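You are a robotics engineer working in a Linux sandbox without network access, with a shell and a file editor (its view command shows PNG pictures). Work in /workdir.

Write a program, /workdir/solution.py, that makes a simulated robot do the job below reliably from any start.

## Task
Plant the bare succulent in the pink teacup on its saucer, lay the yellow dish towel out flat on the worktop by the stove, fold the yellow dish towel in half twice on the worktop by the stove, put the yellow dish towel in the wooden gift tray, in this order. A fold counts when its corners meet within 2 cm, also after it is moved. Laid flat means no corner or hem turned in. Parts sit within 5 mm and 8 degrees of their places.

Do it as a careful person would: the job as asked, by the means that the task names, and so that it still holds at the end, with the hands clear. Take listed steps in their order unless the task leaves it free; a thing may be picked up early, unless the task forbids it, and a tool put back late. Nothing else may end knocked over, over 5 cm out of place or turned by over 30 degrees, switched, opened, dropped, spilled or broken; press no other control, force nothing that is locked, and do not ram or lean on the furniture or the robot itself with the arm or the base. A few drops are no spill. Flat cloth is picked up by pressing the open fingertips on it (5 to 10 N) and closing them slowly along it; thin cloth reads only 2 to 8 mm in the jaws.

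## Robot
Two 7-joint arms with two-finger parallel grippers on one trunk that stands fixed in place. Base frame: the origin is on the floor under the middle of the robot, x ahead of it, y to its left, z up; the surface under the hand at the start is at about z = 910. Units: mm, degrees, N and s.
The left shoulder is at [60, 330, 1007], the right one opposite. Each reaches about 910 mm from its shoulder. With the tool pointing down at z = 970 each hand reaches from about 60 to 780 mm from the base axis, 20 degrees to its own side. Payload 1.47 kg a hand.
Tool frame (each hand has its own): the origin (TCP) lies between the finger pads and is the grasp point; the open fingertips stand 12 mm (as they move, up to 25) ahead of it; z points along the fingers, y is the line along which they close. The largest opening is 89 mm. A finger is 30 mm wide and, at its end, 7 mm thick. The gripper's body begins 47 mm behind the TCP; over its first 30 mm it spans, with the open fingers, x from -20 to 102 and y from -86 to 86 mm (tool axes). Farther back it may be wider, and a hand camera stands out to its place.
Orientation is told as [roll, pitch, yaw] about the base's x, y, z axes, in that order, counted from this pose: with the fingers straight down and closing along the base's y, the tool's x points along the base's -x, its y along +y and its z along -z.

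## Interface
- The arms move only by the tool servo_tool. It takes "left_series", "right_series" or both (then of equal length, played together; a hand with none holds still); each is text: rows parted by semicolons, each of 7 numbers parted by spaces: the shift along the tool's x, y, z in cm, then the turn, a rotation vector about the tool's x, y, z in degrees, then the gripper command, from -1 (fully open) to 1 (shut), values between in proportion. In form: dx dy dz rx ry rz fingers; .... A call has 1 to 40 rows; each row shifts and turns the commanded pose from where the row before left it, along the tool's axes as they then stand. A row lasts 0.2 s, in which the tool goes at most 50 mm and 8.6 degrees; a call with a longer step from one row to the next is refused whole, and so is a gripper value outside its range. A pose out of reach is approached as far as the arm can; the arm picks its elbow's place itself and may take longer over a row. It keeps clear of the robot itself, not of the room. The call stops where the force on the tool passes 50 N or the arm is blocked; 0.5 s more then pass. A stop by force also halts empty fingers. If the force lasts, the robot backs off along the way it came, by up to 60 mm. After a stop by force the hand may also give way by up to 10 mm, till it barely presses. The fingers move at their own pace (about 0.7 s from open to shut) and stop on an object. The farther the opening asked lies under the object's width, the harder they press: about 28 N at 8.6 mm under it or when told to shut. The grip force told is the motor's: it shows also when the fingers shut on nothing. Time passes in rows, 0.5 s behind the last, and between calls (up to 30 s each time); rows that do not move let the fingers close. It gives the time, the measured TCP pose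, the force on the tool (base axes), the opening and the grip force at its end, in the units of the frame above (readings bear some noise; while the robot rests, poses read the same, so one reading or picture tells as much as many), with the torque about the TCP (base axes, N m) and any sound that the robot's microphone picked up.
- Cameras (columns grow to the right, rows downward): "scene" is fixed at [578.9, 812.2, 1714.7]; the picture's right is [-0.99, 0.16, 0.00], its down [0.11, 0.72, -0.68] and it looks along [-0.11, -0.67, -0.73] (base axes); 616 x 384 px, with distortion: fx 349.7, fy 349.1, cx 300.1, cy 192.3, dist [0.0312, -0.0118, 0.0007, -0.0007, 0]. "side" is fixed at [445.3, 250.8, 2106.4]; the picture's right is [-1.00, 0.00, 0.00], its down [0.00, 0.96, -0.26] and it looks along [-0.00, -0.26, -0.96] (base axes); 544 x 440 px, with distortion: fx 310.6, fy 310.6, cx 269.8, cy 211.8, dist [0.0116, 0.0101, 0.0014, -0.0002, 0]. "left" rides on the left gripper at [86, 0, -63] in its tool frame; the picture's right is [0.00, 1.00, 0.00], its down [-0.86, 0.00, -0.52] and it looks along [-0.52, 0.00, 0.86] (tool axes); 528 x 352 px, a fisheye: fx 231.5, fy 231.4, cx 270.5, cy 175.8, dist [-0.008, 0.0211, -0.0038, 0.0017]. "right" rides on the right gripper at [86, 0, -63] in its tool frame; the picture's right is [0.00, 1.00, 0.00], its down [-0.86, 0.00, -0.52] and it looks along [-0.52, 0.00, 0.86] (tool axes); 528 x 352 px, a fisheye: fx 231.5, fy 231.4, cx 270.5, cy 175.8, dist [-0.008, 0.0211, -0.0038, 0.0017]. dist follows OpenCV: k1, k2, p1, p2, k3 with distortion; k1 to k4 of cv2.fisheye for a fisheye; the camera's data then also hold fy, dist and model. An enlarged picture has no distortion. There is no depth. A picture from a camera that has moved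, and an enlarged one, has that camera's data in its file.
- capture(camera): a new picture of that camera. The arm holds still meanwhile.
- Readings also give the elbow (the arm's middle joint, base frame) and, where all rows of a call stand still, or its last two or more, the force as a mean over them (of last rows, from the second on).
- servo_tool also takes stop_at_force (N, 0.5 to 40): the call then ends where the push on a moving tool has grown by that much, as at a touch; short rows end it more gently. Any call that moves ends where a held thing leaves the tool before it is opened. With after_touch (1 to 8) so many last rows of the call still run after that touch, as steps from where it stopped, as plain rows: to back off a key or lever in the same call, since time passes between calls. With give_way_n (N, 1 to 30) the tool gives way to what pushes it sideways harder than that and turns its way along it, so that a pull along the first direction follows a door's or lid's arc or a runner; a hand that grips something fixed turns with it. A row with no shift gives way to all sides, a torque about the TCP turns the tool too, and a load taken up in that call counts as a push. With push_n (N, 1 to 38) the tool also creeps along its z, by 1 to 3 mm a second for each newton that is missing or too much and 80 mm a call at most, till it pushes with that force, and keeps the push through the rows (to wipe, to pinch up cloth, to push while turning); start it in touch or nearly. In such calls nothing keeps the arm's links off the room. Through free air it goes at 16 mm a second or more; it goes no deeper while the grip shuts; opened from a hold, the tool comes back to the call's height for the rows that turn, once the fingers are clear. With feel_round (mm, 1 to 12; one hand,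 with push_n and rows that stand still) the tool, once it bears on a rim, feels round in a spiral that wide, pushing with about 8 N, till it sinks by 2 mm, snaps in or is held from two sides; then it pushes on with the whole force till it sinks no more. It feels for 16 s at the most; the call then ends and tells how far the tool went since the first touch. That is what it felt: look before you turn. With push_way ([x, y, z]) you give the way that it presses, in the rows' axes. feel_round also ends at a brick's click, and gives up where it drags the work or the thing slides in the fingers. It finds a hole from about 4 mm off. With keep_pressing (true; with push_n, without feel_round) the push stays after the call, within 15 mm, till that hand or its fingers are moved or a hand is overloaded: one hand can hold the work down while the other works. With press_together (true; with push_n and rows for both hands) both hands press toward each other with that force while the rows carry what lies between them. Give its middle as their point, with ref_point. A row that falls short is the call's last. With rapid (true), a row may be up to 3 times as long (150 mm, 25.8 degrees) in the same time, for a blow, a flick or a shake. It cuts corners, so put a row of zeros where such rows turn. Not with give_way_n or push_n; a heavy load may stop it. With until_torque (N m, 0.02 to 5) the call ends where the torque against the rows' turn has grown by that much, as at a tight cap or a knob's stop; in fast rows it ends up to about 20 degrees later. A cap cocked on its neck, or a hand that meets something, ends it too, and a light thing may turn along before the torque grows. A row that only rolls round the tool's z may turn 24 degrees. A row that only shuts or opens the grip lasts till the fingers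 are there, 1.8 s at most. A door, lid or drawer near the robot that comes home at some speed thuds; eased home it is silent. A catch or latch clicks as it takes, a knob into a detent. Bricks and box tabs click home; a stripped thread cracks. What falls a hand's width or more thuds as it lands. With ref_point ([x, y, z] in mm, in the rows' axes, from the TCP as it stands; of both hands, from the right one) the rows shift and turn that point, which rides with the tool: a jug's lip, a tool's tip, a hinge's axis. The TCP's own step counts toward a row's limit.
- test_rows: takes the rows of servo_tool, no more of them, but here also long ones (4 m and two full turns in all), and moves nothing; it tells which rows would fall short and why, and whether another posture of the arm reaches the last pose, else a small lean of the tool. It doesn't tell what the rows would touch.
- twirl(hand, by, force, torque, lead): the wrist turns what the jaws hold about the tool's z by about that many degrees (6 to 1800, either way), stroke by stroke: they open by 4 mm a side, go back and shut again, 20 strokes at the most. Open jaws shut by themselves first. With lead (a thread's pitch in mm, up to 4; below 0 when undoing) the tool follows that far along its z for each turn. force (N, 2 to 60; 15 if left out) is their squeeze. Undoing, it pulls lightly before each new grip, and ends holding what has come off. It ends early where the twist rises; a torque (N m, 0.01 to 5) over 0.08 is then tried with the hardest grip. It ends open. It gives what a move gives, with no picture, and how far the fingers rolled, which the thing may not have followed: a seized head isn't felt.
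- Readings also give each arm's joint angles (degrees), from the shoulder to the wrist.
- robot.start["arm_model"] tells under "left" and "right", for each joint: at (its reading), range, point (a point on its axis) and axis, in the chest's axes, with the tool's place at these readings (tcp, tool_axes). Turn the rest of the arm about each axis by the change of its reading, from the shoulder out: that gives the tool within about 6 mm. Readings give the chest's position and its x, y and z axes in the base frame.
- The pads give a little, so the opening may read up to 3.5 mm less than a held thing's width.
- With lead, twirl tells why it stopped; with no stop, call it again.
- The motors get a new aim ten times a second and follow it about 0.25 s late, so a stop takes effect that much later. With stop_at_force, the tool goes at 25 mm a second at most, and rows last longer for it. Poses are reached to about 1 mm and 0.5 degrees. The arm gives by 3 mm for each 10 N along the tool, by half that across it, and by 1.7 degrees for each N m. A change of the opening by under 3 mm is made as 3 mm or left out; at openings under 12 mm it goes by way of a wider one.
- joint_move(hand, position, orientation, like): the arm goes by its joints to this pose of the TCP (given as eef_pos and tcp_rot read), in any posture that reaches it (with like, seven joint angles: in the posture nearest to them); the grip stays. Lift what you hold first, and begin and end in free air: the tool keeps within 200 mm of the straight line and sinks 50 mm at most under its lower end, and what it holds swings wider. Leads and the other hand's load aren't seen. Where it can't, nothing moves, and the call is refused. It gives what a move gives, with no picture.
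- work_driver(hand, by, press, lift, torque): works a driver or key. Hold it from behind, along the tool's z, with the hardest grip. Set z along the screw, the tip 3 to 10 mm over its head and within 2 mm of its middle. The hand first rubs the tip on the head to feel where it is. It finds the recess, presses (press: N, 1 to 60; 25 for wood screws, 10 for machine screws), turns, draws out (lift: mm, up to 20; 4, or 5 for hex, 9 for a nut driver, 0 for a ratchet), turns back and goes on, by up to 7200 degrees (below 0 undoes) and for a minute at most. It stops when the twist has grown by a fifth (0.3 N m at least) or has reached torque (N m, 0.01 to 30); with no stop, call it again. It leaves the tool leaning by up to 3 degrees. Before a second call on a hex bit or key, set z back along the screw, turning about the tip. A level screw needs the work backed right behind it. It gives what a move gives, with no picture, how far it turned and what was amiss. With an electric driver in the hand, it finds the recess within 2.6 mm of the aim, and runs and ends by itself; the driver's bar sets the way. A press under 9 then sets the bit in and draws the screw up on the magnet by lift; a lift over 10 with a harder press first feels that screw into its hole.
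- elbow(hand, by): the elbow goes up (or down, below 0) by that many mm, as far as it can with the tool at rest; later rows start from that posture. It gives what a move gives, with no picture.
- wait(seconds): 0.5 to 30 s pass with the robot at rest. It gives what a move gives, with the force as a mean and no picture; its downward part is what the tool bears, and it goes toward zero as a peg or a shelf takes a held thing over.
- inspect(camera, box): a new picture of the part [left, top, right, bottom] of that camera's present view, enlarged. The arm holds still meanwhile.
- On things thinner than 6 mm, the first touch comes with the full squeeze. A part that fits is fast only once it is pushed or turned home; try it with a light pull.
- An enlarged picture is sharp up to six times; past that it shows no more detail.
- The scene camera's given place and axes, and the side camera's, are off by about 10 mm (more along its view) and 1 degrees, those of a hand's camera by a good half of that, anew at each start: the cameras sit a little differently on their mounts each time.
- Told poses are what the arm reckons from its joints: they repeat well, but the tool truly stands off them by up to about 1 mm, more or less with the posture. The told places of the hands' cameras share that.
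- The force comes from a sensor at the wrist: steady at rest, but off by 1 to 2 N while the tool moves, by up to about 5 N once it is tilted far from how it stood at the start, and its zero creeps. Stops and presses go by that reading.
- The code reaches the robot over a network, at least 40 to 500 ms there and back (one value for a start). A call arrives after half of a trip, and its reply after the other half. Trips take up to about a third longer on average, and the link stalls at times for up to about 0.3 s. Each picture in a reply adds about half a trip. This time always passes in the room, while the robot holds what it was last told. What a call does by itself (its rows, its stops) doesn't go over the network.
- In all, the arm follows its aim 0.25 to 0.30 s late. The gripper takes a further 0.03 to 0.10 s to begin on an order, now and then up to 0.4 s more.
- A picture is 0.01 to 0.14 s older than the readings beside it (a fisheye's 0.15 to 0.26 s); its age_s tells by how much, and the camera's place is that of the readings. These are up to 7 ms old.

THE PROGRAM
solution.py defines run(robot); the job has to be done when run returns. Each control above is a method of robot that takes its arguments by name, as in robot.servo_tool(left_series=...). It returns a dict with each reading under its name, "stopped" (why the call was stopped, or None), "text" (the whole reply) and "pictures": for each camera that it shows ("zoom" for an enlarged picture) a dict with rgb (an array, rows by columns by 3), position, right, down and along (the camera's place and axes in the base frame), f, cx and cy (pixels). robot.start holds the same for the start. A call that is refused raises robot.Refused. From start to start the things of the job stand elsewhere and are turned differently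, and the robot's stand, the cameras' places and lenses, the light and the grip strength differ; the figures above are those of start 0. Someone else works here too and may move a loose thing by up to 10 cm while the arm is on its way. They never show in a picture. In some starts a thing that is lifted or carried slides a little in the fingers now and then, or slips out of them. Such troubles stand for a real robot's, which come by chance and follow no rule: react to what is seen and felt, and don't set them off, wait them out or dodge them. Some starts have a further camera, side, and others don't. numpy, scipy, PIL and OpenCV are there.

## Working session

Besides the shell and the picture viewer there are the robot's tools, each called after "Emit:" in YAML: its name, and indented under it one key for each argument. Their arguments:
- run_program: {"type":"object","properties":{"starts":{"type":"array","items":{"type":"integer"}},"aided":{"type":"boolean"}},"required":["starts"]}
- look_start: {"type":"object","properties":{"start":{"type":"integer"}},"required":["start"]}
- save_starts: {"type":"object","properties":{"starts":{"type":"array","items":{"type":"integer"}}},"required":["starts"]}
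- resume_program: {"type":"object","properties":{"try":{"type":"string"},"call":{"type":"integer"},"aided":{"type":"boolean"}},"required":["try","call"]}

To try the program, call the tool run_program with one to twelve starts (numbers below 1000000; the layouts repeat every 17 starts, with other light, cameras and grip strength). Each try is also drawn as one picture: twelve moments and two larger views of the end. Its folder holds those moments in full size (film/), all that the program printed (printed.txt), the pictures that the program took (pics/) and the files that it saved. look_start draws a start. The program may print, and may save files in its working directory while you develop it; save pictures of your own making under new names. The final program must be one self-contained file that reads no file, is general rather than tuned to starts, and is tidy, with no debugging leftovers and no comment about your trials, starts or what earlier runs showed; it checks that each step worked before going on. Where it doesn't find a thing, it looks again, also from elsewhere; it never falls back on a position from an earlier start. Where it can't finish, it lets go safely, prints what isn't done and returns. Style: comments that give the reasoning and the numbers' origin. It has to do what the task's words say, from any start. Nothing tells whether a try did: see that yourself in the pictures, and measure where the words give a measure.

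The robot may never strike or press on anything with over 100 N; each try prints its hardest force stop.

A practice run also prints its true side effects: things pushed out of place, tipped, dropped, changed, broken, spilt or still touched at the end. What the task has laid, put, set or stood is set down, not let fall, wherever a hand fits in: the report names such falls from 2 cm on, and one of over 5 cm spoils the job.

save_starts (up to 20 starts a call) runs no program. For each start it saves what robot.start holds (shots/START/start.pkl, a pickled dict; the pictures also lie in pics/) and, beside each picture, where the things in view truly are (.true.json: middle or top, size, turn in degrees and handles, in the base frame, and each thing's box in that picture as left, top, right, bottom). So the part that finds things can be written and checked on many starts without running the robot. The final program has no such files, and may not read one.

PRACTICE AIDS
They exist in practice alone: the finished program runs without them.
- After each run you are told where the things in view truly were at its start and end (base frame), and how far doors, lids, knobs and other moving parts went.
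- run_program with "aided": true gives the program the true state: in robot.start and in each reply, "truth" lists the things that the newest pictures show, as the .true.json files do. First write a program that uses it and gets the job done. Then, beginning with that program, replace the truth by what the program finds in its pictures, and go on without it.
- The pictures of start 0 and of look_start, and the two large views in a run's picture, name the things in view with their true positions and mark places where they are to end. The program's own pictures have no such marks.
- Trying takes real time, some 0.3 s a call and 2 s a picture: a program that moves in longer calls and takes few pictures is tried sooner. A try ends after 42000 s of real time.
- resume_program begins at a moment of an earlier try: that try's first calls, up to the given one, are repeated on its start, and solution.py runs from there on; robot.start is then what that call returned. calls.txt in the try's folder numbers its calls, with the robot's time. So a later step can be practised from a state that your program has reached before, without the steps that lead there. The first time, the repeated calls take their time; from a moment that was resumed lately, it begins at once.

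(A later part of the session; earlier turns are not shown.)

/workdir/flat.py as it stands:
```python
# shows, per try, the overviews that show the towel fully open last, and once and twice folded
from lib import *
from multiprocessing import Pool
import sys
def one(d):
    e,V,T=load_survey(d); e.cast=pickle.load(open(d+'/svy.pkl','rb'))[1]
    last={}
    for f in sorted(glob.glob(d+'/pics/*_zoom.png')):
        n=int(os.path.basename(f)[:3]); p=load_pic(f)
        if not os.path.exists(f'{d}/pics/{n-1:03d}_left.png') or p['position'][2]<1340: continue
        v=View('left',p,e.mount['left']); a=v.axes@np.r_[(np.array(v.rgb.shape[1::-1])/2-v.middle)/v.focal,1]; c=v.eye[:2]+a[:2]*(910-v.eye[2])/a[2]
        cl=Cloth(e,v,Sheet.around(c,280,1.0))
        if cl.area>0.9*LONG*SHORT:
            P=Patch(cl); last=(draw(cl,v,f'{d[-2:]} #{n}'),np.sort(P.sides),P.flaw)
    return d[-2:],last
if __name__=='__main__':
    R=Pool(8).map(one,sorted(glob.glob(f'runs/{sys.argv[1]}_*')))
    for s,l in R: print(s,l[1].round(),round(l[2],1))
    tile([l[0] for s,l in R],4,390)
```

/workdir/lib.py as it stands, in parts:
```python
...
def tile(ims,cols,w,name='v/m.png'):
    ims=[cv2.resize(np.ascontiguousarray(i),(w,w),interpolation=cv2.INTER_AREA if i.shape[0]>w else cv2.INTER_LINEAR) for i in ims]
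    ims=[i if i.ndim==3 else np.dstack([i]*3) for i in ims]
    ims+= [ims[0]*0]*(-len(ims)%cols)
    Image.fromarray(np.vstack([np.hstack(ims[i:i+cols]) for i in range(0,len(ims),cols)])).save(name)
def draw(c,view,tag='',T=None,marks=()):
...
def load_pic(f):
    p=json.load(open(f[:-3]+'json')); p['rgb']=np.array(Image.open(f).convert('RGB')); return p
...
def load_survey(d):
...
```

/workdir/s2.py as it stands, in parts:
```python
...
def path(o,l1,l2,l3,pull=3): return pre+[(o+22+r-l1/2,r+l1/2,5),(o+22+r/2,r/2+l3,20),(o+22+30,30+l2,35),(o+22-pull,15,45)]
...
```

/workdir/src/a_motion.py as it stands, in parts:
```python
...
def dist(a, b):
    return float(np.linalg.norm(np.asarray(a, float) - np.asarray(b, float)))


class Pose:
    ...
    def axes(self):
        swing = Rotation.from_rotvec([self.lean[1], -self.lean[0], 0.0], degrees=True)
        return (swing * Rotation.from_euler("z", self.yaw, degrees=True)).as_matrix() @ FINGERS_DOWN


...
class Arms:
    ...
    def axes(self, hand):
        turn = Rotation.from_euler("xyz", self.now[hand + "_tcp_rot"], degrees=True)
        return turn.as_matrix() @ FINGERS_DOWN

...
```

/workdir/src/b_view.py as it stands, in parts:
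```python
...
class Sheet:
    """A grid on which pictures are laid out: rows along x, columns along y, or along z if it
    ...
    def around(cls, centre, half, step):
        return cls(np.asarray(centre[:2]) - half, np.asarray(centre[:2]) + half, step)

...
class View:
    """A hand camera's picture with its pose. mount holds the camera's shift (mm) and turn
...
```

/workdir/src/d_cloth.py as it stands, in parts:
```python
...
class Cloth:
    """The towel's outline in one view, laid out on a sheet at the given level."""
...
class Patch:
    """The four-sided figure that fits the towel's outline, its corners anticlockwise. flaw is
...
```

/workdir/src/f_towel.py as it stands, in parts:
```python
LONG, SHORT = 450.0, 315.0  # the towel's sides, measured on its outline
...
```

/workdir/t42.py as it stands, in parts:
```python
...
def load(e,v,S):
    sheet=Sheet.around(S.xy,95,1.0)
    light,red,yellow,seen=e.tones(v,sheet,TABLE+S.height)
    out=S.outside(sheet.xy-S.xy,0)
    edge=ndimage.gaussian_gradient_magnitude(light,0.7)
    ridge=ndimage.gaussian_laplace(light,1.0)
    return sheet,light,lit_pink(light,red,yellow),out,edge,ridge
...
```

Emit:
run_program:
  starts: [83,84,85,86,91,92,93,94,95,96,97,98]
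  aided: false

```text
start 83: the program ran to its end; ended at 822 s after 399 calls; force stops 0; side effects: none; picture: runs/073_start83/film.png
truly, at the start (base frame, mm): small pink saucer middle [486.0, -186.0, 919.0], turned -130.0 degrees; pink teacup middle [701.0, -228.0, 936.0], turned -105.0 degrees; bare succulent middle [704.0, -326.0, 945.0], turned 126.0 degrees; yellow dish towel middle [654.0, -12.0, 933.0], its own corners [[543.0, 88.0, 917.0], [650.0, 83.0, 927.0], [745.0, -106.0, 911.0], [625.0, 52.0, 961.0]], 21% lying open; worktop by the stove top [510.0, 0.0, 910.0], turned -90.0 degrees; tray top [616.0, 467.0, 917.0], turned -94.0 degrees
truly, at the end (base frame, mm): small pink saucer middle [559.0, -284.0, 919.0], turned -144.0 degrees; pink teacup middle [557.0, -294.0, 941.0], turned -110.0 degrees; bare succulent middle [560.0, -286.0, 962.0], turned 132.0 degrees; yellow dish towel middle [608.0, 468.0, 922.0], its own corners [[496.0, 395.0, 920.0], [499.0, 398.0, 919.0], [495.0, 401.0, 918.0], [499.0, 401.0, 922.0]], 26% lying open; worktop by the stove top [510.0, 0.0, 910.0], turned -90.0 degrees; tray top [613.0, 468.0, 917.0], turned -93.0 degrees; green trellis dome middle [308.0, -550.0, 948.0], turned -90.0 degrees; sweet pea seedling middle [257.0, -670.0, 951.0], turned -90.0 degrees; blue trellis hoop middle [526.0, -550.0, 918.0], turned -90.0 degrees; sweet pea seedling middle [257.0, -742.0, 951.0], turned -90.0 degrees; old red saucepan middle [402.0, -675.0, 962.0], turned -90.0 degrees; wooden gift tray middle [613.0, 468.0, 930.0], turned -93.0 degrees
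Trying again: two opposite corners were not found
The job is done.

start 84: the program ran to its end; ended at 502 s after 289 calls; force stops 0; side effects: none; picture: runs/073_start84/film.png
truly, at the start (base frame, mm): small pink saucer middle [427.0, -133.0, 919.0], turned 146.0 degrees; pink teacup middle [688.0, -170.0, 936.0], turned -91.0 degrees; bare succulent middle [637.0, -277.0, 945.0], turned -174.0 degrees; yellow dish towel middle [699.0, 71.0, 936.0], its own corners [[565.0, 125.0, 931.0], [665.0, 151.0, 926.0], [776.0, -11.0, 911.0], [623.0, 106.0, 959.0]], 18% lying open; worktop by the stove top [510.0, 50.0, 910.0], turned -90.0 degrees; tray top [542.0, 518.0, 917.0], turned -92.0 degrees; old red saucepan middle [402.0, -625.0, 962.0], turned -90.0 degrees; green trellis dome middle [308.0, -500.0, 948.0], turned -90.0 degrees; sweet pea seedling middle [257.0, -620.0, 951.0], turned -90.0 degrees; sweet pea seedling middle [257.0, -692.0, 951.0], turned -90.0 degrees; beaded cane middle [462.0, -845.0, 1060.0], turned -90.0 degrees; sweet pea seedling middle [257.0, -764.0, 951.0], turned -90.0 degrees; blue trellis hoop middle [526.0, -500.0, 918.0], turned -90.0 degrees; beaded cane middle [462.0, -895.0, 1060.0], turned -90.0 degrees; yellow ball finial middle [252.0, -832.0, 929.0], turned -90.0 degrees; beaded cane middle [462.0, -945.0, 1060.0], turned -90.0 degrees
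truly, at the end (base frame, mm): small pink saucer middle [544.0, -286.0, 919.0], turned 123.0 degrees; pink teacup middle [544.0, -294.0, 941.0], turned -101.0 degrees; bare succulent middle [546.0, -287.0, 962.0], turned -174.0 degrees; yellow dish towel middle [552.0, 517.0, 920.0], its own corners [[444.0, 444.0, 922.0], [442.0, 449.0, 918.0], [443.0, 436.0, 918.0], [447.0, 439.0, 920.0]], 27% lying open; worktop by the stove top [510.0, 50.0, 910.0], turned -90.0 degrees; tray top [548.0, 517.0, 917.0], turned -92.0 degrees; green trellis dome middle [308.0, -500.0, 948.0], turned -90.0 degrees; sweet pea seedling middle [257.0, -620.0, 951.0], turned -90.0 degrees; blue trellis hoop middle [526.0, -500.0, 918.0], turned -90.0 degrees; sweet pea seedling middle [257.0, -692.0, 951.0], turned -90.0 degrees; old red saucepan middle [402.0, -625.0, 962.0], turned -90.0 degrees; wooden gift tray middle [548.0, 517.0, 930.0], turned -92.0 degrees; sweet pea seedling middle [257.0, -764.0, 951.0], turned -90.0 degrees
The job is done.

start 85: the program ran to its end; ended at 605 s after 347 calls; force stops 0; side effects: none; picture: runs/073_start85/film.png
truly, at the start (base frame, mm): small pink saucer middle [423.0, -155.0, 919.0], turned -49.0 degrees; pink teacup middle [636.0, -259.0, 936.0], turned -49.0 degrees; bare succulent middle [704.0, -349.0, 945.0], turned -71.0 degrees; yellow dish towel middle [620.0, 68.0, 939.0], its own corners [[582.0, 206.0, 922.0], [647.0, 153.0, 911.0], [676.0, -35.0, 911.0], [571.0, 126.0, 948.0]], 17% lying open; worktop by the stove top [510.0, 0.0, 910.0], turned -90.0 degrees; tray top [572.0, 393.0, 917.0], turned -112.0 degrees; green trellis dome middle [308.0, -550.0, 948.0], turned -90.0 degrees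; sweet pea seedling middle [257.0, -670.0, 951.0], turned -90.0 degrees; old red saucepan middle [402.0, -675.0, 962.0], turned -90.0 degrees; sweet pea seedling middle [257.0, -742.0, 951.0], turned -90.0 degrees; sweet pea seedling middle [257.0, -814.0, 951.0], turned -90.0 degrees; beaded cane middle [462.0, -895.0, 1060.0], turned -90.0 degrees; blue trellis hoop middle [526.0, -550.0, 918.0], turned -90.0 degrees; beaded cane middle [462.0, -945.0, 1060.0], turned -90.0 degrees; yellow ball finial middle [252.0, -882.0, 929.0], turned -90.0 degrees; beaded cane middle [462.0, -995.0, 1060.0], turned -90.0 degrees
truly, at the end (base frame, mm): small pink saucer middle [560.0, -358.0, 919.0], turned -78.0 degrees; pink teacup middle [566.0, -366.0, 941.0], turned -60.0 degrees; bare succulent middle [561.0, -357.0, 962.0], turned -74.0 degrees; yellow dish towel middle [572.0, 386.0, 922.0], its own corners [[447.0, 349.0, 920.0], [449.0, 348.0, 919.0], [441.0, 353.0, 918.0], [445.0, 357.0, 921.0]], 26% lying open; worktop by the stove top [510.0, 0.0, 910.0], turned -90.0 degrees; tray top [571.0, 391.0, 917.0], turned -112.0 degrees; green trellis dome middle [308.0, -550.0, 948.0], turned -90.0 degrees; sweet pea seedling middle [257.0, -670.0, 951.0], turned -90.0 degrees; blue trellis hoop middle [526.0, -550.0, 918.0], turned -90.0 degrees; wooden gift tray middle [571.0, 391.0, 930.0], turned -112.0 degrees; sweet pea seedling middle [257.0, -742.0, 951.0], turned -90.0 degrees; old red saucepan middle [402.0, -675.0, 962.0], turned -90.0 degrees
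The job is done.

start 86: the program ran to its end; ended at 641 s after 339 calls; force stops 0; side effects: none; picture: runs/073_start86/film.png
truly, at the start (base frame, mm): small pink saucer middle [522.0, -450.0, 919.0], turned 119.0 degrees; pink teacup middle [690.0, -453.0, 936.0], turned -128.0 degrees; bare succulent middle [730.0, -616.0, 945.0], turned 131.0 degrees; yellow dish towel middle [606.0, -141.0, 936.0], its own corners [[568.0, 1.0, 926.0], [646.0, -67.0, 914.0], [600.0, -250.0, 912.0], [579.0, -76.0, 953.0]], 19% lying open; worktop by the stove top [510.0, -200.0, 910.0], turned -90.0 degrees; tray top [636.0, 195.0, 917.0], turned -94.0 degrees
truly, at the end (base frame, mm): small pink saucer middle [523.0, -450.0, 919.0], turned 119.0 degrees; pink teacup middle [518.0, -458.0, 941.0], turned -133.0 degrees; bare succulent middle [524.0, -451.0, 962.0], turned 140.0 degrees; yellow dish towel middle [633.0, 196.0, 922.0], its own corners [[523.0, 124.0, 926.0], [524.0, 129.0, 921.0], [523.0, 127.0, 919.0], [522.0, 132.0, 926.0]], 26% lying open; worktop by the stove top [510.0, -200.0, 910.0], turned -90.0 degrees; tray top [631.0, 198.0, 917.0], turned -93.0 degrees; cooker oven dial middle [180.0, 547.0, 833.0], turned to 0.0 degrees (shut 0.0, open 260.0); green trellis dome middle [308.0, -750.0, 948.0], turned -90.0 degrees
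truly, parts that move: cooker oven dial turns from 0 (shut) to 260 (open) degrees: 0 at the start, 0 to 0 on the way, 0 at the end
The job is done.

start 91: the program ran to its end; ended at 2570 s after 1185 calls; force stops 0; side effects: none; picture: runs/073_start91/film.png
truly, at the start (base frame, mm): small pink saucer middle [573.0, -280.0, 919.0], turned -95.0 degrees; pink teacup middle [707.0, -235.0, 936.0], turned 177.0 degrees; bare succulent middle [765.0, -419.0, 945.0], turned -141.0 degrees; yellow dish towel middle [598.0, -93.0, 933.0], its own corners [[492.0, 3.0, 922.0], [610.0, -12.0, 911.0], [667.0, -211.0, 911.0], [542.0, -77.0, 965.0]], 23% lying open; worktop by the stove top [510.0, -100.0, 910.0], turned -90.0 degrees; tray top [552.0, 306.0, 917.0], turned -117.0 degrees; green trellis dome middle [308.0, -650.0, 948.0], turned -90.0 degrees; sweet pea seedling middle [257.0, -770.0, 951.0], turned -90.0 degrees; sweet pea seedling middle [257.0, -842.0, 951.0], turned -90.0 degrees; old red saucepan middle [402.0, -775.0, 962.0], turned -90.0 degrees; blue trellis hoop middle [526.0, -650.0, 918.0], turned -90.0 degrees; sweet pea seedling middle [257.0, -914.0, 951.0], turned -90.0 degrees; wooden gift tray middle [552.0, 306.0, 930.0], turned -117.0 degrees; beaded cane middle [462.0, -995.0, 1060.0], turned -90.0 degrees; yellow ball finial middle [252.0, -982.0, 929.0], turned -90.0 degrees; beaded cane middle [462.0, -1045.0, 1060.0], turned -90.0 degrees
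truly, at the end (base frame, mm): small pink saucer middle [533.0, -289.0, 919.0], turned -96.0 degrees; pink teacup middle [527.0, -284.0, 941.0], turned 130.0 degrees; bare succulent middle [532.0, -292.0, 962.0], turned -128.0 degrees; yellow dish towel middle [449.0, -1.0, 912.0], its own corners [[216.0, -150.0, 916.0], [232.0, 165.0, 913.0], [635.0, 117.0, 929.0], [635.0, -152.0, 913.0]], 96% lying open; worktop by the stove top [510.0, -100.0, 910.0], turned -90.0 degrees; tray top [553.0, 304.0, 917.0], turned -118.0 degrees; green trellis dome middle [308.0, -650.0, 948.0], turned -90.0 degrees; wooden gift tray middle [553.0, 304.0, 930.0], turned -118.0 degrees
truly, parts that move: left back unit cupboard door turns from 0 (shut) to 94 (open) degrees: 0 at the start, 0 to 0 on the way, 0 at the end; cooker oven dial turns from 0 (shut) to 260 (open) degrees: 0 at the start, 0 to 0 on the way, 0 at the end
Trying again: what the hand carried slipped out
Trying again: the teacup has been moved
Trying again: two opposite corners were not found
Stopped: two opposite corners were not found
Not done: lay the towel out flat; fold the towel in half twice; put the towel in the gift tray

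start 92: the program ran to its end; ended at 755 s after 398 calls; force stops 0; side effects: none; picture: runs/073_start92/film.png
truly, at the start (base frame, mm): small pink saucer middle [514.0, -314.0, 919.0], turned -150.0 degrees; pink teacup middle [670.0, -246.0, 936.0], turned 99.0 degrees; bare succulent middle [644.0, -418.0, 945.0], turned 96.0 degrees; yellow dish towel middle [607.0, -28.0, 936.0], its own corners [[554.0, 73.0, 924.0], [644.0, 48.0, 928.0], [630.0, -159.0, 911.0], [563.0, 46.0, 941.0]], 18% lying open; worktop by the stove top [510.0, 0.0, 910.0], turned -90.0 degrees; tray top [516.0, 366.0, 917.0], turned -96.0 degrees
truly, at the end (base frame, mm): small pink saucer middle [514.0, -314.0, 919.0], turned -150.0 degrees; pink teacup middle [513.0, -305.0, 941.0], turned 93.0 degrees; bare succulent middle [513.0, -316.0, 962.0], turned -43.0 degrees; yellow dish towel middle [510.0, 372.0, 921.0], its own corners [[393.0, 307.0, 921.0], [394.0, 306.0, 920.0], [395.0, 309.0, 918.0], [395.0, 314.0, 923.0]], 27% lying open; worktop by the stove top [510.0, 0.0, 910.0], turned -90.0 degrees; tray top [515.0, 370.0, 917.0], turned -96.0 degrees; green trellis dome middle [308.0, -550.0, 948.0], turned -90.0 degrees; wooden gift tray middle [515.0, 370.0, 930.0], turned -96.0 degrees; sweet pea seedling middle [257.0, -670.0, 951.0], turned -90.0 degrees; blue trellis hoop middle [526.0, -550.0, 918.0], turned -90.0 degrees; old red saucepan middle [402.0, -675.0, 962.0], turned -90.0 degrees
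Trying again: what the hand carried slipped out
Trying again: what the hand carried slipped out
The job is done.

start 93: the program ran to its end; ended at 651 s after 342 calls; force stops 0; side effects: none; picture: runs/073_start93/film.png
truly, at the start (base frame, mm): small pink saucer middle [561.0, -138.0, 919.0], turned -61.0 degrees; pink teacup middle [727.0, -345.0, 936.0], turned -78.0 degrees; bare succulent middle [475.0, -354.0, 945.0], turned -77.0 degrees; yellow dish towel middle [707.0, 34.0, 934.0], its own corners [[575.0, 76.0, 917.0], [676.0, 116.0, 926.0], [815.0, -34.0, 911.0], [635.0, 67.0, 951.0]], 22% lying open; worktop by the stove top [510.0, 0.0, 910.0], turned -90.0 degrees; tray top [564.0, 311.0, 917.0], turned -96.0 degrees
truly, at the end (base frame, mm): small pink saucer middle [561.0, -286.0, 919.0], turned -77.0 degrees; pink teacup middle [563.0, -294.0, 941.0], turned -73.0 degrees; bare succulent middle [561.0, -288.0, 962.0], turned -69.0 degrees; yellow dish towel middle [567.0, 309.0, 921.0], its own corners [[450.0, 249.0, 923.0], [453.0, 248.0, 918.0], [452.0, 244.0, 920.0], [452.0, 244.0, 921.0]], 26% lying open; worktop by the stove top [510.0, 0.0, 910.0], turned -90.0 degrees; tray top [565.0, 312.0, 917.0], turned -97.0 degrees; green trellis dome middle [308.0, -550.0, 948.0], turned -90.0 degrees; sweet pea seedling middle [257.0, -670.0, 951.0], turned -90.0 degrees; blue trellis hoop middle [526.0, -550.0, 918.0], turned -90.0 degrees; wooden gift tray middle [565.0, 312.0, 930.0], turned -97.0 degrees; sweet pea seedling middle [257.0, -742.0, 951.0], turned -90.0 degrees; old red saucepan middle [402.0, -675.0, 962.0], turned -90.0 degrees
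truly, parts that move: middle back unit cupboard door turns from 0 (shut) to 94 (open) degrees: 0 at the start, 0 to 0 on the way, 0 at the end
The job is done.

start 94: the program ran to its end; ended at 667 s after 369 calls; force stops 0; side effects: none; picture: runs/073_start94/film.png
truly, at the start (base frame, mm): small pink saucer middle [497.0, -260.0, 919.0], turned -95.0 degrees; pink teacup middle [699.0, -249.0, 936.0], turned -146.0 degrees; bare succulent middle [692.0, -499.0, 945.0], turned 149.0 degrees; yellow dish towel middle [605.0, -54.0, 935.0], its own corners [[531.0, 64.0, 937.0], [625.0, 32.0, 911.0], [653.0, -172.0, 911.0], [575.0, 33.0, 944.0]], 22% lying open; worktop by the stove top [510.0, -50.0, 910.0], turned -90.0 degrees; tray top [499.0, 310.0, 917.0], turned -84.0 degrees; wooden gift tray middle [499.0, 310.0, 930.0], turned -84.0 degrees; green trellis dome middle [308.0, -600.0, 948.0], turned -90.0 degrees; blue trellis hoop middle [526.0, -600.0, 918.0], turned -90.0 degrees
truly, at the end (base frame, mm): small pink saucer middle [555.0, -286.0, 919.0], turned -99.0 degrees; pink teacup middle [549.0, -292.0, 941.0], turned -150.0 degrees; bare succulent middle [556.0, -286.0, 962.0], turned 169.0 degrees; yellow dish towel middle [499.0, 307.0, 921.0], its own corners [[395.0, 226.0, 924.0], [397.0, 227.0, 918.0], [398.0, 223.0, 919.0], [395.0, 222.0, 920.0]], 26% lying open; worktop by the stove top [510.0, -50.0, 910.0], turned -90.0 degrees; tray top [497.0, 311.0, 917.0], turned -84.0 degrees; green trellis dome middle [308.0, -600.0, 948.0], turned -90.0 degrees; wooden gift tray middle [497.0, 311.0, 930.0], turned -84.0 degrees; sweet pea seedling middle [257.0, -720.0, 951.0], turned -90.0 degrees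; blue trellis hoop middle [526.0, -600.0, 918.0], turned -90.0 degrees
The job is done.

start 95: the program ran to its end; ended at 530 s after 310 calls; force stops 0; side effects: none; picture: runs/073_start95/film.png
truly, at the start (base frame, mm): small pink saucer middle [373.0, -348.0, 919.0], turned -127.0 degrees; pink teacup middle [644.0, -234.0, 936.0], turned -96.0 degrees; bare succulent middle [549.0, -412.0, 945.0], turned -107.0 degrees; yellow dish towel middle [610.0, -88.0, 935.0], its own corners [[514.0, 22.0, 914.0], [599.0, -12.0, 911.0], [706.0, -175.0, 911.0], [541.0, -45.0, 950.0]], 19% lying open; worktop by the stove top [510.0, -50.0, 910.0], turned -90.0 degrees; tray top [618.0, 326.0, 917.0], turned -78.0 degrees
truly, at the end (base frame, mm): small pink saucer middle [557.0, -308.0, 919.0], turned -121.0 degrees; pink teacup middle [556.0, -318.0, 941.0], turned -104.0 degrees; bare succulent middle [557.0, -311.0, 962.0], turned -96.0 degrees; yellow dish towel middle [616.0, 325.0, 921.0], its own corners [[523.0, 228.0, 925.0], [524.0, 233.0, 920.0], [522.0, 232.0, 918.0], [524.0, 233.0, 926.0]], 27% lying open; worktop by the stove top [510.0, -50.0, 910.0], turned -90.0 degrees; tray top [614.0, 327.0, 917.0], turned -79.0 degrees; green trellis dome middle [308.0, -600.0, 948.0], turned -90.0 degrees; sweet pea seedling middle [257.0, -720.0, 951.0], turned -90.0 degrees; blue trellis hoop middle [526.0, -600.0, 918.0], turned -90.0 degrees
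The job is done.

start 96: the program ran to its end; ended at 608 s after 299 calls; force stops 0; side effects: none; picture: runs/073_start96/film.png
truly, at the start (base frame, mm): small pink saucer middle [480.0, -69.0, 919.0], turned 14.0 degrees; pink teacup middle [714.0, -118.0, 936.0], turned -39.0 degrees; bare succulent middle [625.0, -257.0, 945.0], turned -15.0 degrees; yellow dish towel middle [609.0, 65.0, 934.0], its own corners [[550.0, 208.0, 920.0], [635.0, 139.0, 911.0], [649.0, -49.0, 911.0], [567.0, 116.0, 917.0]], 20% lying open; worktop by the stove top [510.0, 100.0, 910.0], turned -90.0 degrees; tray top [567.0, 504.0, 917.0], turned -117.0 degrees; beaded cane middle [462.0, -795.0, 1060.0], turned -90.0 degrees; beaded cane middle [462.0, -845.0, 1060.0], turned -90.0 degrees; old red saucepan middle [402.0, -575.0, 962.0], turned -90.0 degrees; beaded cane middle [462.0, -895.0, 1060.0], turned -90.0 degrees; trellis leaflet middle [716.0, -610.0, 1043.0], turned -90.0 degrees; sweet pea seedling middle [257.0, -642.0, 951.0], turned -90.0 degrees; blue trellis hoop middle [526.0, -450.0, 918.0], turned -90.0 degrees; sweet pea seedling middle [257.0, -570.0, 951.0], turned -90.0 degrees; sweet pea seedling middle [257.0, -714.0, 951.0], turned -90.0 degrees; cane rack middle [462.0, -870.0, 930.0], turned -90.0 degrees
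truly, at the end (base frame, mm): small pink saucer middle [532.0, -287.0, 919.0], turned -12.0 degrees; pink teacup middle [536.0, -296.0, 941.0], turned -54.0 degrees; bare succulent middle [532.0, -288.0, 962.0], turned -17.0 degrees; yellow dish towel middle [566.0, 504.0, 921.0], its own corners [[438.0, 476.0, 921.0], [439.0, 478.0, 920.0], [434.0, 479.0, 918.0], [438.0, 481.0, 922.0]], 27% lying open; worktop by the stove top [510.0, 100.0, 910.0], turned -90.0 degrees; tray top [568.0, 501.0, 917.0], turned -117.0 degrees; green trellis dome middle [308.0, -450.0, 948.0], turned -90.0 degrees; sweet pea seedling middle [257.0, -570.0, 951.0], turned -90.0 degrees; sweet pea seedling middle [257.0, -642.0, 951.0], turned -90.0 degrees; old red saucepan middle [402.0, -575.0, 962.0], turned -90.0 degrees; blue trellis hoop middle [526.0, -450.0, 918.0], turned -90.0 degrees; sweet pea seedling middle [257.0, -714.0, 951.0], turned -90.0 degrees; wooden gift tray middle [568.0, 501.0, 930.0], turned -117.0 degrees
The job is done.

start 97: the program ran to its end; ended at 942 s after 484 calls; force stops 0; side effects: none; picture: runs/073_start97/film.png
truly, at the start (base frame, mm): small pink saucer middle [567.0, -317.0, 919.0], turned -161.0 degrees; pink teacup middle [581.0, -180.0, 936.0], turned 122.0 degrees; bare succulent middle [705.0, -343.0, 945.0], turned -154.0 degrees; yellow dish towel middle [564.0, -43.0, 930.0], its own corners [[512.0, 102.0, 913.0], [591.0, 41.0, 911.0], [551.0, -136.0, 911.0], [444.0, -108.0, 912.0]], 25% lying open; worktop by the stove top [510.0, 0.0, 910.0], turned -90.0 degrees; tray top [577.0, 433.0, 917.0], turned -92.0 degrees
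truly, at the end (base frame, mm): small pink saucer middle [567.0, -317.0, 919.0], turned -161.0 degrees; pink teacup middle [565.0, -307.0, 941.0], turned 109.0 degrees; bare succulent middle [568.0, -315.0, 962.0], turned -151.0 degrees; yellow dish towel middle [575.0, 430.0, 922.0], its own corners [[465.0, 353.0, 924.0], [469.0, 361.0, 920.0], [464.0, 356.0, 918.0], [466.0, 363.0, 925.0]], 26% lying open; worktop by the stove top [510.0, 0.0, 910.0], turned -90.0 degrees; tray top [578.0, 434.0, 917.0], turned -92.0 degrees; green trellis dome middle [308.0, -550.0, 948.0], turned -90.0 degrees; sweet pea seedling middle [257.0, -670.0, 951.0], turned -90.0 degrees; blue trellis hoop middle [526.0, -550.0, 918.0], turned -90.0 degrees; wooden gift tray middle [578.0, 434.0, 930.0], turned -92.0 degrees; old red saucepan middle [402.0, -675.0, 962.0], turned -90.0 degrees
Trying again: two opposite corners were not found
The job is done.

start 98: the program ran to its end; ended at 574 s after 322 calls; force stops 0; side effects: none; picture: runs/073_start98/film.png
truly, at the start (base frame, mm): small pink saucer middle [445.0, -308.0, 919.0], turned 28.0 degrees; pink teacup middle [651.0, -231.0, 936.0], turned -117.0 degrees; bare succulent middle [714.0, -408.0, 945.0], turned 171.0 degrees; yellow dish towel middle [602.0, -49.0, 932.0], its own corners [[566.0, 96.0, 932.0], [646.0, 34.0, 911.0], [612.0, -161.0, 911.0], [607.0, -49.0, 967.0]], 21% lying open; worktop by the stove top [510.0, -100.0, 910.0], turned -90.0 degrees; tray top [602.0, 372.0, 917.0], turned -85.0 degrees; green trellis dome middle [308.0, -650.0, 948.0], turned -90.0 degrees; sweet pea seedling middle [257.0, -770.0, 951.0], turned -90.0 degrees; sweet pea seedling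 middle [257.0, -842.0, 951.0], turned -90.0 degrees; old red saucepan middle [402.0, -775.0, 962.0], turned -90.0 degrees; blue trellis hoop middle [526.0, -650.0, 918.0], turned -90.0 degrees; sweet pea seedling middle [257.0, -914.0, 951.0], turned -90.0 degrees; beaded cane middle [462.0, -995.0, 1060.0], turned -90.0 degrees; yellow ball finial middle [252.0, -982.0, 929.0], turned -90.0 degrees; beaded cane middle [462.0, -1045.0, 1060.0], turned -90.0 degrees
truly, at the end (base frame, mm): small pink saucer middle [445.0, -308.0, 919.0], turned 28.0 degrees; pink teacup middle [441.0, -316.0, 941.0], turned -124.0 degrees; bare succulent middle [447.0, -308.0, 962.0], turned 174.0 degrees; yellow dish towel middle [599.0, 374.0, 921.0], its own corners [[504.0, 284.0, 923.0], [507.0, 285.0, 921.0], [496.0, 290.0, 918.0], [498.0, 287.0, 924.0]], 27% lying open; worktop by the stove top [510.0, -100.0, 910.0], turned -90.0 degrees; tray top [600.0, 372.0, 917.0], turned -85.0 degrees; green trellis dome middle [308.0, -650.0, 948.0], turned -90.0 degrees; wooden gift tray middle [600.0, 372.0, 930.0], turned -85.0 degrees
Trying again: the succulent has been moved
The job is done.
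```

```bash
cd /workdir && cat lib.py && python3 flat.py 073
```

```text
import glob,pickle,time
import numpy as np
from PIL import Image
DEBUG=True
for _f in sorted(glob.glob('/workdir/src/[a-j]_*.py')): exec(compile(open(_f).read(),_f,'exec'))
np.set_printoptions(precision=2, suppress=True, linewidth=200)
def load_views(d):
    K,mount,cast=pickle.load(open(d+'/views.pkl','rb'))
    e=Eyes(None); e.mount,e.cast=mount,cast; e.front,e.wall=198.,822.
    out=[]
    for tag,h,pic,low,shape,step,T,*r in K:
        out.append((tag,View(h,pic,mount[h]),Sheet(low,low+(np.array(shape)-1)*step,step,*r[:1]),T,*r[1:]))
    return e,out
def tile(ims,cols,w,name='v/m.png'):
    ims=[cv2.resize(np.ascontiguousarray(i),(w,w),interpolation=cv2.INTER_AREA if i.shape[0]>w else cv2.INTER_LINEAR) for i in ims]
    ims=[i if i.ndim==3 else np.dstack([i]*3) for i in ims]
    ims+= [ims[0]*0]*(-len(ims)%cols)
    Image.fromarray(np.vstack([np.hstack(ims[i:i+cols]) for i in range(0,len(ims),cols)])).save(name)
def draw(c,view,tag='',T=None,marks=()):
    rgb,_=view.lay_out(c.sheet, c.level); im=np.ascontiguousarray(rgb.copy()); im[~c.seen]//=3
    f=lambda p: tuple(int(round(v)) for v in ((np.array(p[:2])-c.sheet.low)/c.sheet.step)[::-1])
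    k=max(1,im.shape[0]//300)
    if len(c.ring): cv2.polylines(im,[np.array([f(p) for p in c.ring])],True,(255,0,0),k)
    for t in c.tips():
        for h in t.hems: cv2.line(im,f(t.xy),f(t.xy+25*way(h)),(0,0,255),k+1)
    if T and 'yellow dish towel' in T:
        for p in T['yellow dish towel']['own_corners']: cv2.circle(im,f(p),3*k,(0,255,255),k)
    for m in marks: cv2.circle(im,f(m),3*k,(255,0,255),-1)
    cv2.putText(im,tag,(3,14*k),0,.45*k,(0,255,0),k)
    return im
import json,os
def load_pic(f):
    p=json.load(open(f[:-3]+'json')); p['rgb']=np.array(Image.open(f).convert('RGB')); return p
class FakeArms:
    def __init__(s,pics): s.pics=pics
    def move(s,*a,**k): return True
    def call(s,name,**k):
        if name=='capture': return {'pictures':{k['camera']:s.pics[k['camera']].pop(0)}}
def load_survey(d):
    c=d+'/svy.pkl'
    pics={h:[load_pic(f) for f in sorted(glob.glob(f'{d}/pics/*_{h}.png'))[1:4]] for h in HANDS}
    if os.path.exists(c):
        e=Eyes(None); e.mount,e.cast=pickle.load(open(c,'rb'))
        V=[View(h,pics[h][i],e.mount[h]) for i in range(3) for h in HANDS]; e.find_edges(V)
    else:
        e=Eyes(FakeArms(pics)); V=e.survey(); pickle.dump((e.mount,e.cast),open(c,'wb'))
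    n=int(d.split('start')[1])%17
    T={}
    for f in glob.glob(f'shots/{n}/pics/*.true.json')+glob.glob(f'shots/{n}/*.true.json'):
        j=json.load(open(f))
        for t in (j if isinstance(j,list) else j['things']): T[t['name']]=t
    return e,V,T
83 [313. 325. 459. 463.] 7.5
84 [311. 324. 448. 449.] 7.5
85 [315. 323. 455. 457.] 5.6
86 [316. 320. 457. 463.] 8.9
91 [319. 322. 458. 463.] 20.6
92 [317. 322. 460. 460.] 6.1
93 [315. 323. 459. 460.] 5.8
94 [314. 323. 458. 459.] 7.5
95 [319. 325. 460. 464.] 8.1
96 [318. 323. 455. 462.] 7.1
97 [315. 319. 455. 455.] 12.0
98 [316. 321. 458. 460.] 7.6
```

View /workdir/runs/073_start91/film.png

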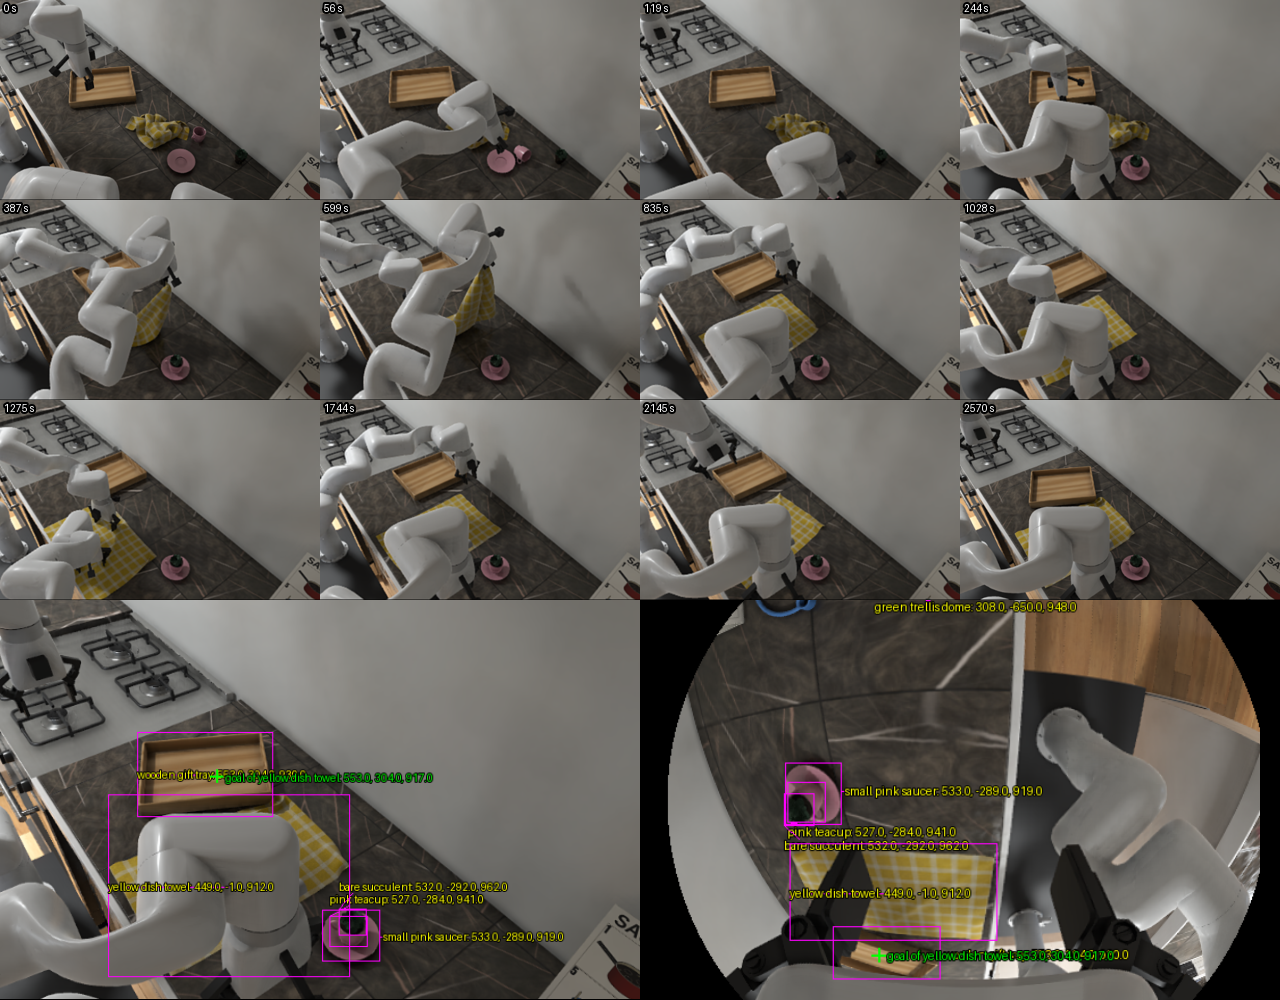

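View /workdir/v/m.png

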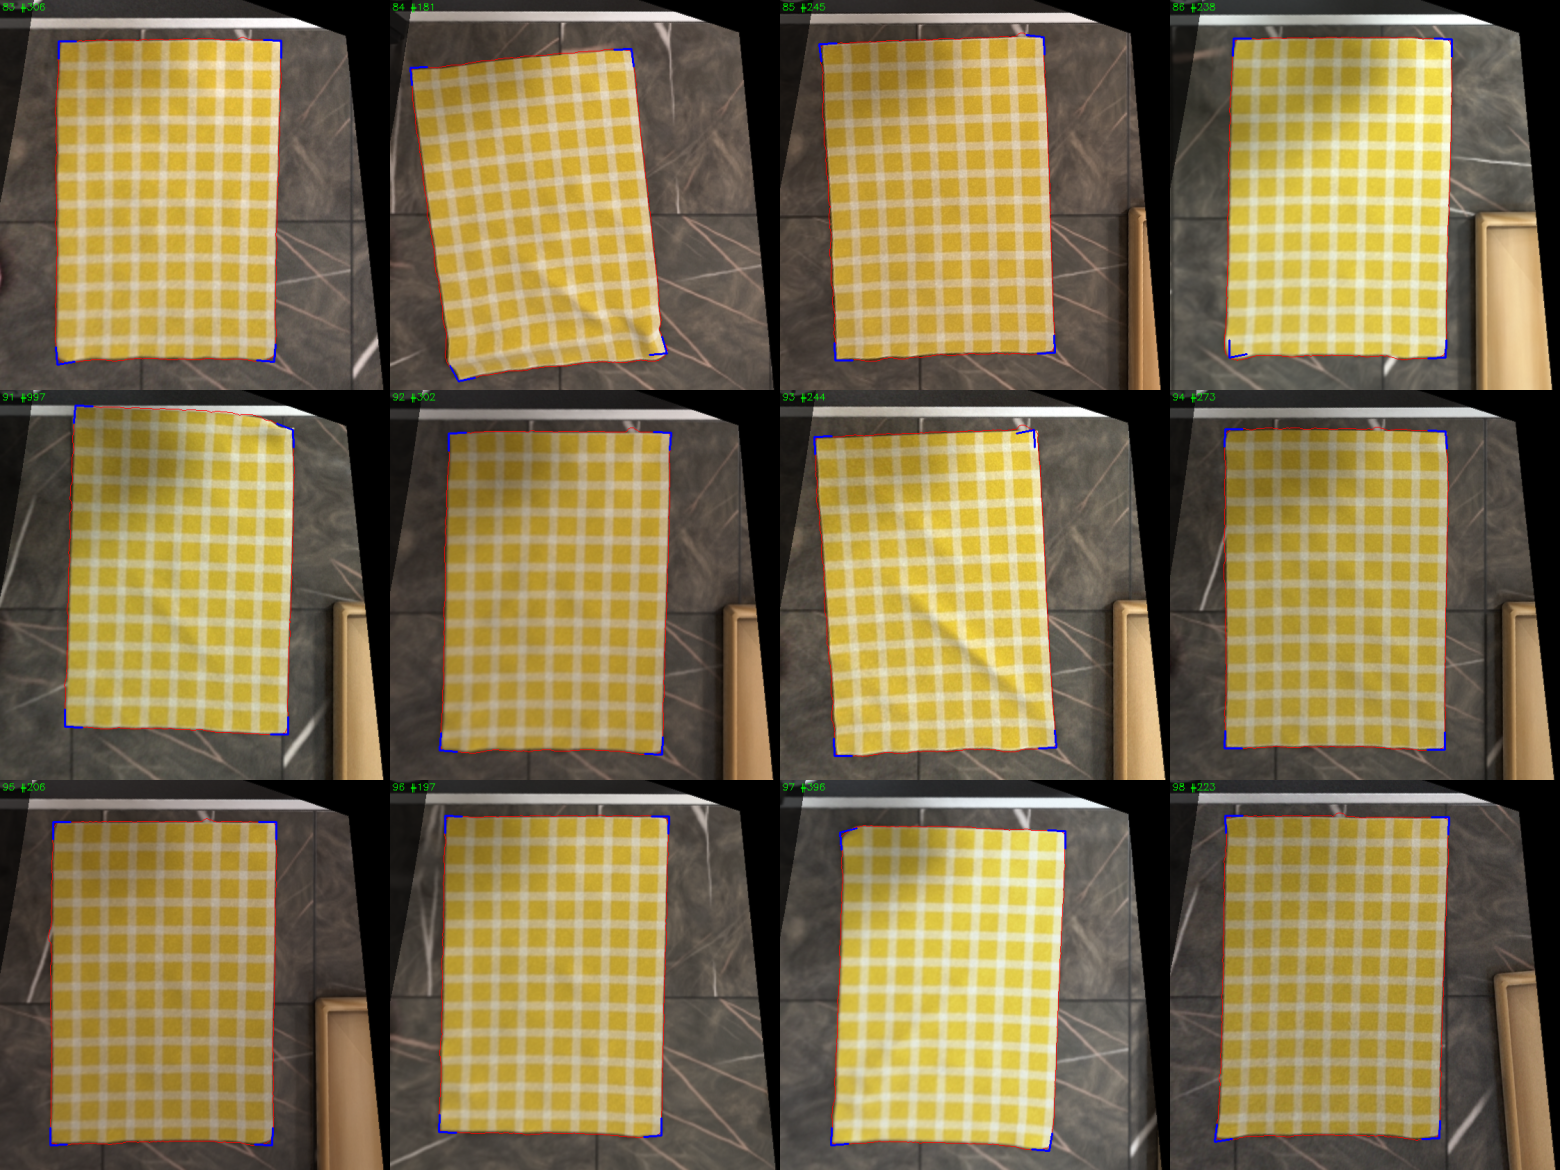

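```bash
cd /workdir && cat > t48.py <<'EOF'
from lib import *
import sys
d=sys.argv[1]
e,V,T=load_survey(d); e.cast=pickle.load(open(d+'/svy.pkl','rb'))[1]
ims=[]
for f in sorted(glob.glob(d+'/pics/*_zoom.png'),key=lambda f:int(os.path.basename(f).split('_')[0])):
    n=int(os.path.basename(f).split('_')[0]); p=load_pic(f)
    if not os.path.exists(f'{d}/pics/{n-1:03d}_left.png') or p['position'][2]<1340: continue
    v=View('left',p,e.mount['left']); a=v.axes@np.r_[(np.array(v.rgb.shape[1::-1])/2-v.middle)/v.focal,1]; c=v.eye[:2]+a[:2]*(910-v.eye[2])/a[2]
    cl=Cloth(e,v,Sheet.around(c,280,1.0))
    if cl.area>0.6*LONG*SHORT:
        P=Patch(cl); ims.append(draw(cl,v,f'#{n} f{P.flaw:.0f}')); print(n,P.sides.round(),round(P.flaw,1),P.crosswise,[round(dist(*h)) for h in P.hems])
tile(ims[:16],4,390,'v/a.png'); 
if len(ims)>16: tile(ims[16:32],4,390,'v/b.png')
EOF
python3 t48.py runs/073_start91; cat runs/073_start91/printed.txt
```

```text
370 [458. 314. 423. 322.] 20.3 False [322, 458, 314, 423]
402 [459. 320. 442. 322.] 21.2 False [322, 459, 320, 442]
435 [450. 313. 461. 324.] 13.0 False [324, 450, 313, 461]
467 [458. 321. 457. 322.] 20.9 False [322, 458, 321, 457]
486 [321. 461. 318. 445.] 19.1 True [445, 321, 461, 318]
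513 [322. 440. 315. 430.] 10.8 True [430, 322, 440, 315]
524 [438. 321. 435. 314.] 7.7 False [314, 438, 321, 435]
557 [428. 316. 423. 325.] 7.4 False [325, 428, 316, 423]
589 [463. 316. 458. 322.] 23.0 False [322, 463, 316, 458]
605 [463. 319. 454. 321.] 19.8 False [321, 463, 319, 454]
608 [464. 319. 454. 321.] 20.2 False [321, 464, 319, 454]
632 [465. 315. 459. 324.] 17.2 False [324, 465, 315, 459]
651 [317. 463. 322. 445.] 24.8 True [445, 317, 463, 322]
719 [326. 393. 289. 467.] 30.2 True [467, 326, 393, 289]
722 [323. 386. 291. 472.] 28.0 True [472, 323, 386, 291]
748 [318. 462. 320. 454.] 17.6 True [454, 318, 462, 320]
757 [453. 318. 463. 320.] 18.0 False [320, 453, 318, 463]
789 [459. 318. 463. 323.] 23.6 False [323, 459, 318, 463]
805 [452. 323. 438. 315.] 25.7 False [315, 452, 323, 438]
808 [456. 318. 449. 320.] 24.6 False [320, 456, 318, 449]
832 [423. 318. 414. 323.] 10.4 False [323, 423, 318, 414]
864 [454. 317. 466. 321.] 19.6 False [321, 454, 317, 466]
882 [320. 472. 316. 427.] 19.5 True [427, 320, 472, 316]
908 [320. 440. 320. 472.] 13.6 True [472, 320, 440, 320]
917 [473. 319. 445. 320.] 15.0 False [320, 473, 319, 445]
950 [465. 317. 461. 324.] 17.2 False [324, 465, 317, 461]
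981 [464. 318. 460. 323.] 23.0 False [323, 464, 318, 460]
997 [463. 319. 458. 322.] 20.6 False [322, 463, 319, 458]
1000 [464. 320. 459. 321.] 20.3 False [321, 464, 320, 459]
1053 [456. 312. 452. 325.] 23.4 False [325, 456, 312, 452]
1056 [455. 312. 452. 325.] 22.9 False [325, 455, 312, 452]
1073 [462. 320. 455. 318.] 18.3 False [318, 462, 320, 455]
1096 [459. 316. 460. 323.] 14.9 False [323, 459, 316, 460]
1128 [463. 317. 459. 322.] 21.4 False [322, 463, 317, 459]
1144 [463. 321. 458. 320.] 19.1 False [320, 463, 321, 458]
1147 [463. 320. 458. 319.] 20.1 False [319, 463, 320, 458]
1171 [460. 318. 461. 324.] 15.8 False [324, 460, 318, 461]
1190 [318. 468. 317. 427.] 24.1 True [427, 318, 468, 317]
1216 [321. 460. 321. 456.] 17.9 True [456, 321, 460, 321]
1227 [456. 319. 461. 319.] 15.3 False [319, 456, 319, 461]
Trying again: what the hand carried slipped out
Trying again: the teacup has been moved
Trying again: two opposite corners were not found
Stopped: two opposite corners were not found
Not done: lay the towel out flat; fold the towel in half twice; put the towel in the gift tray
```

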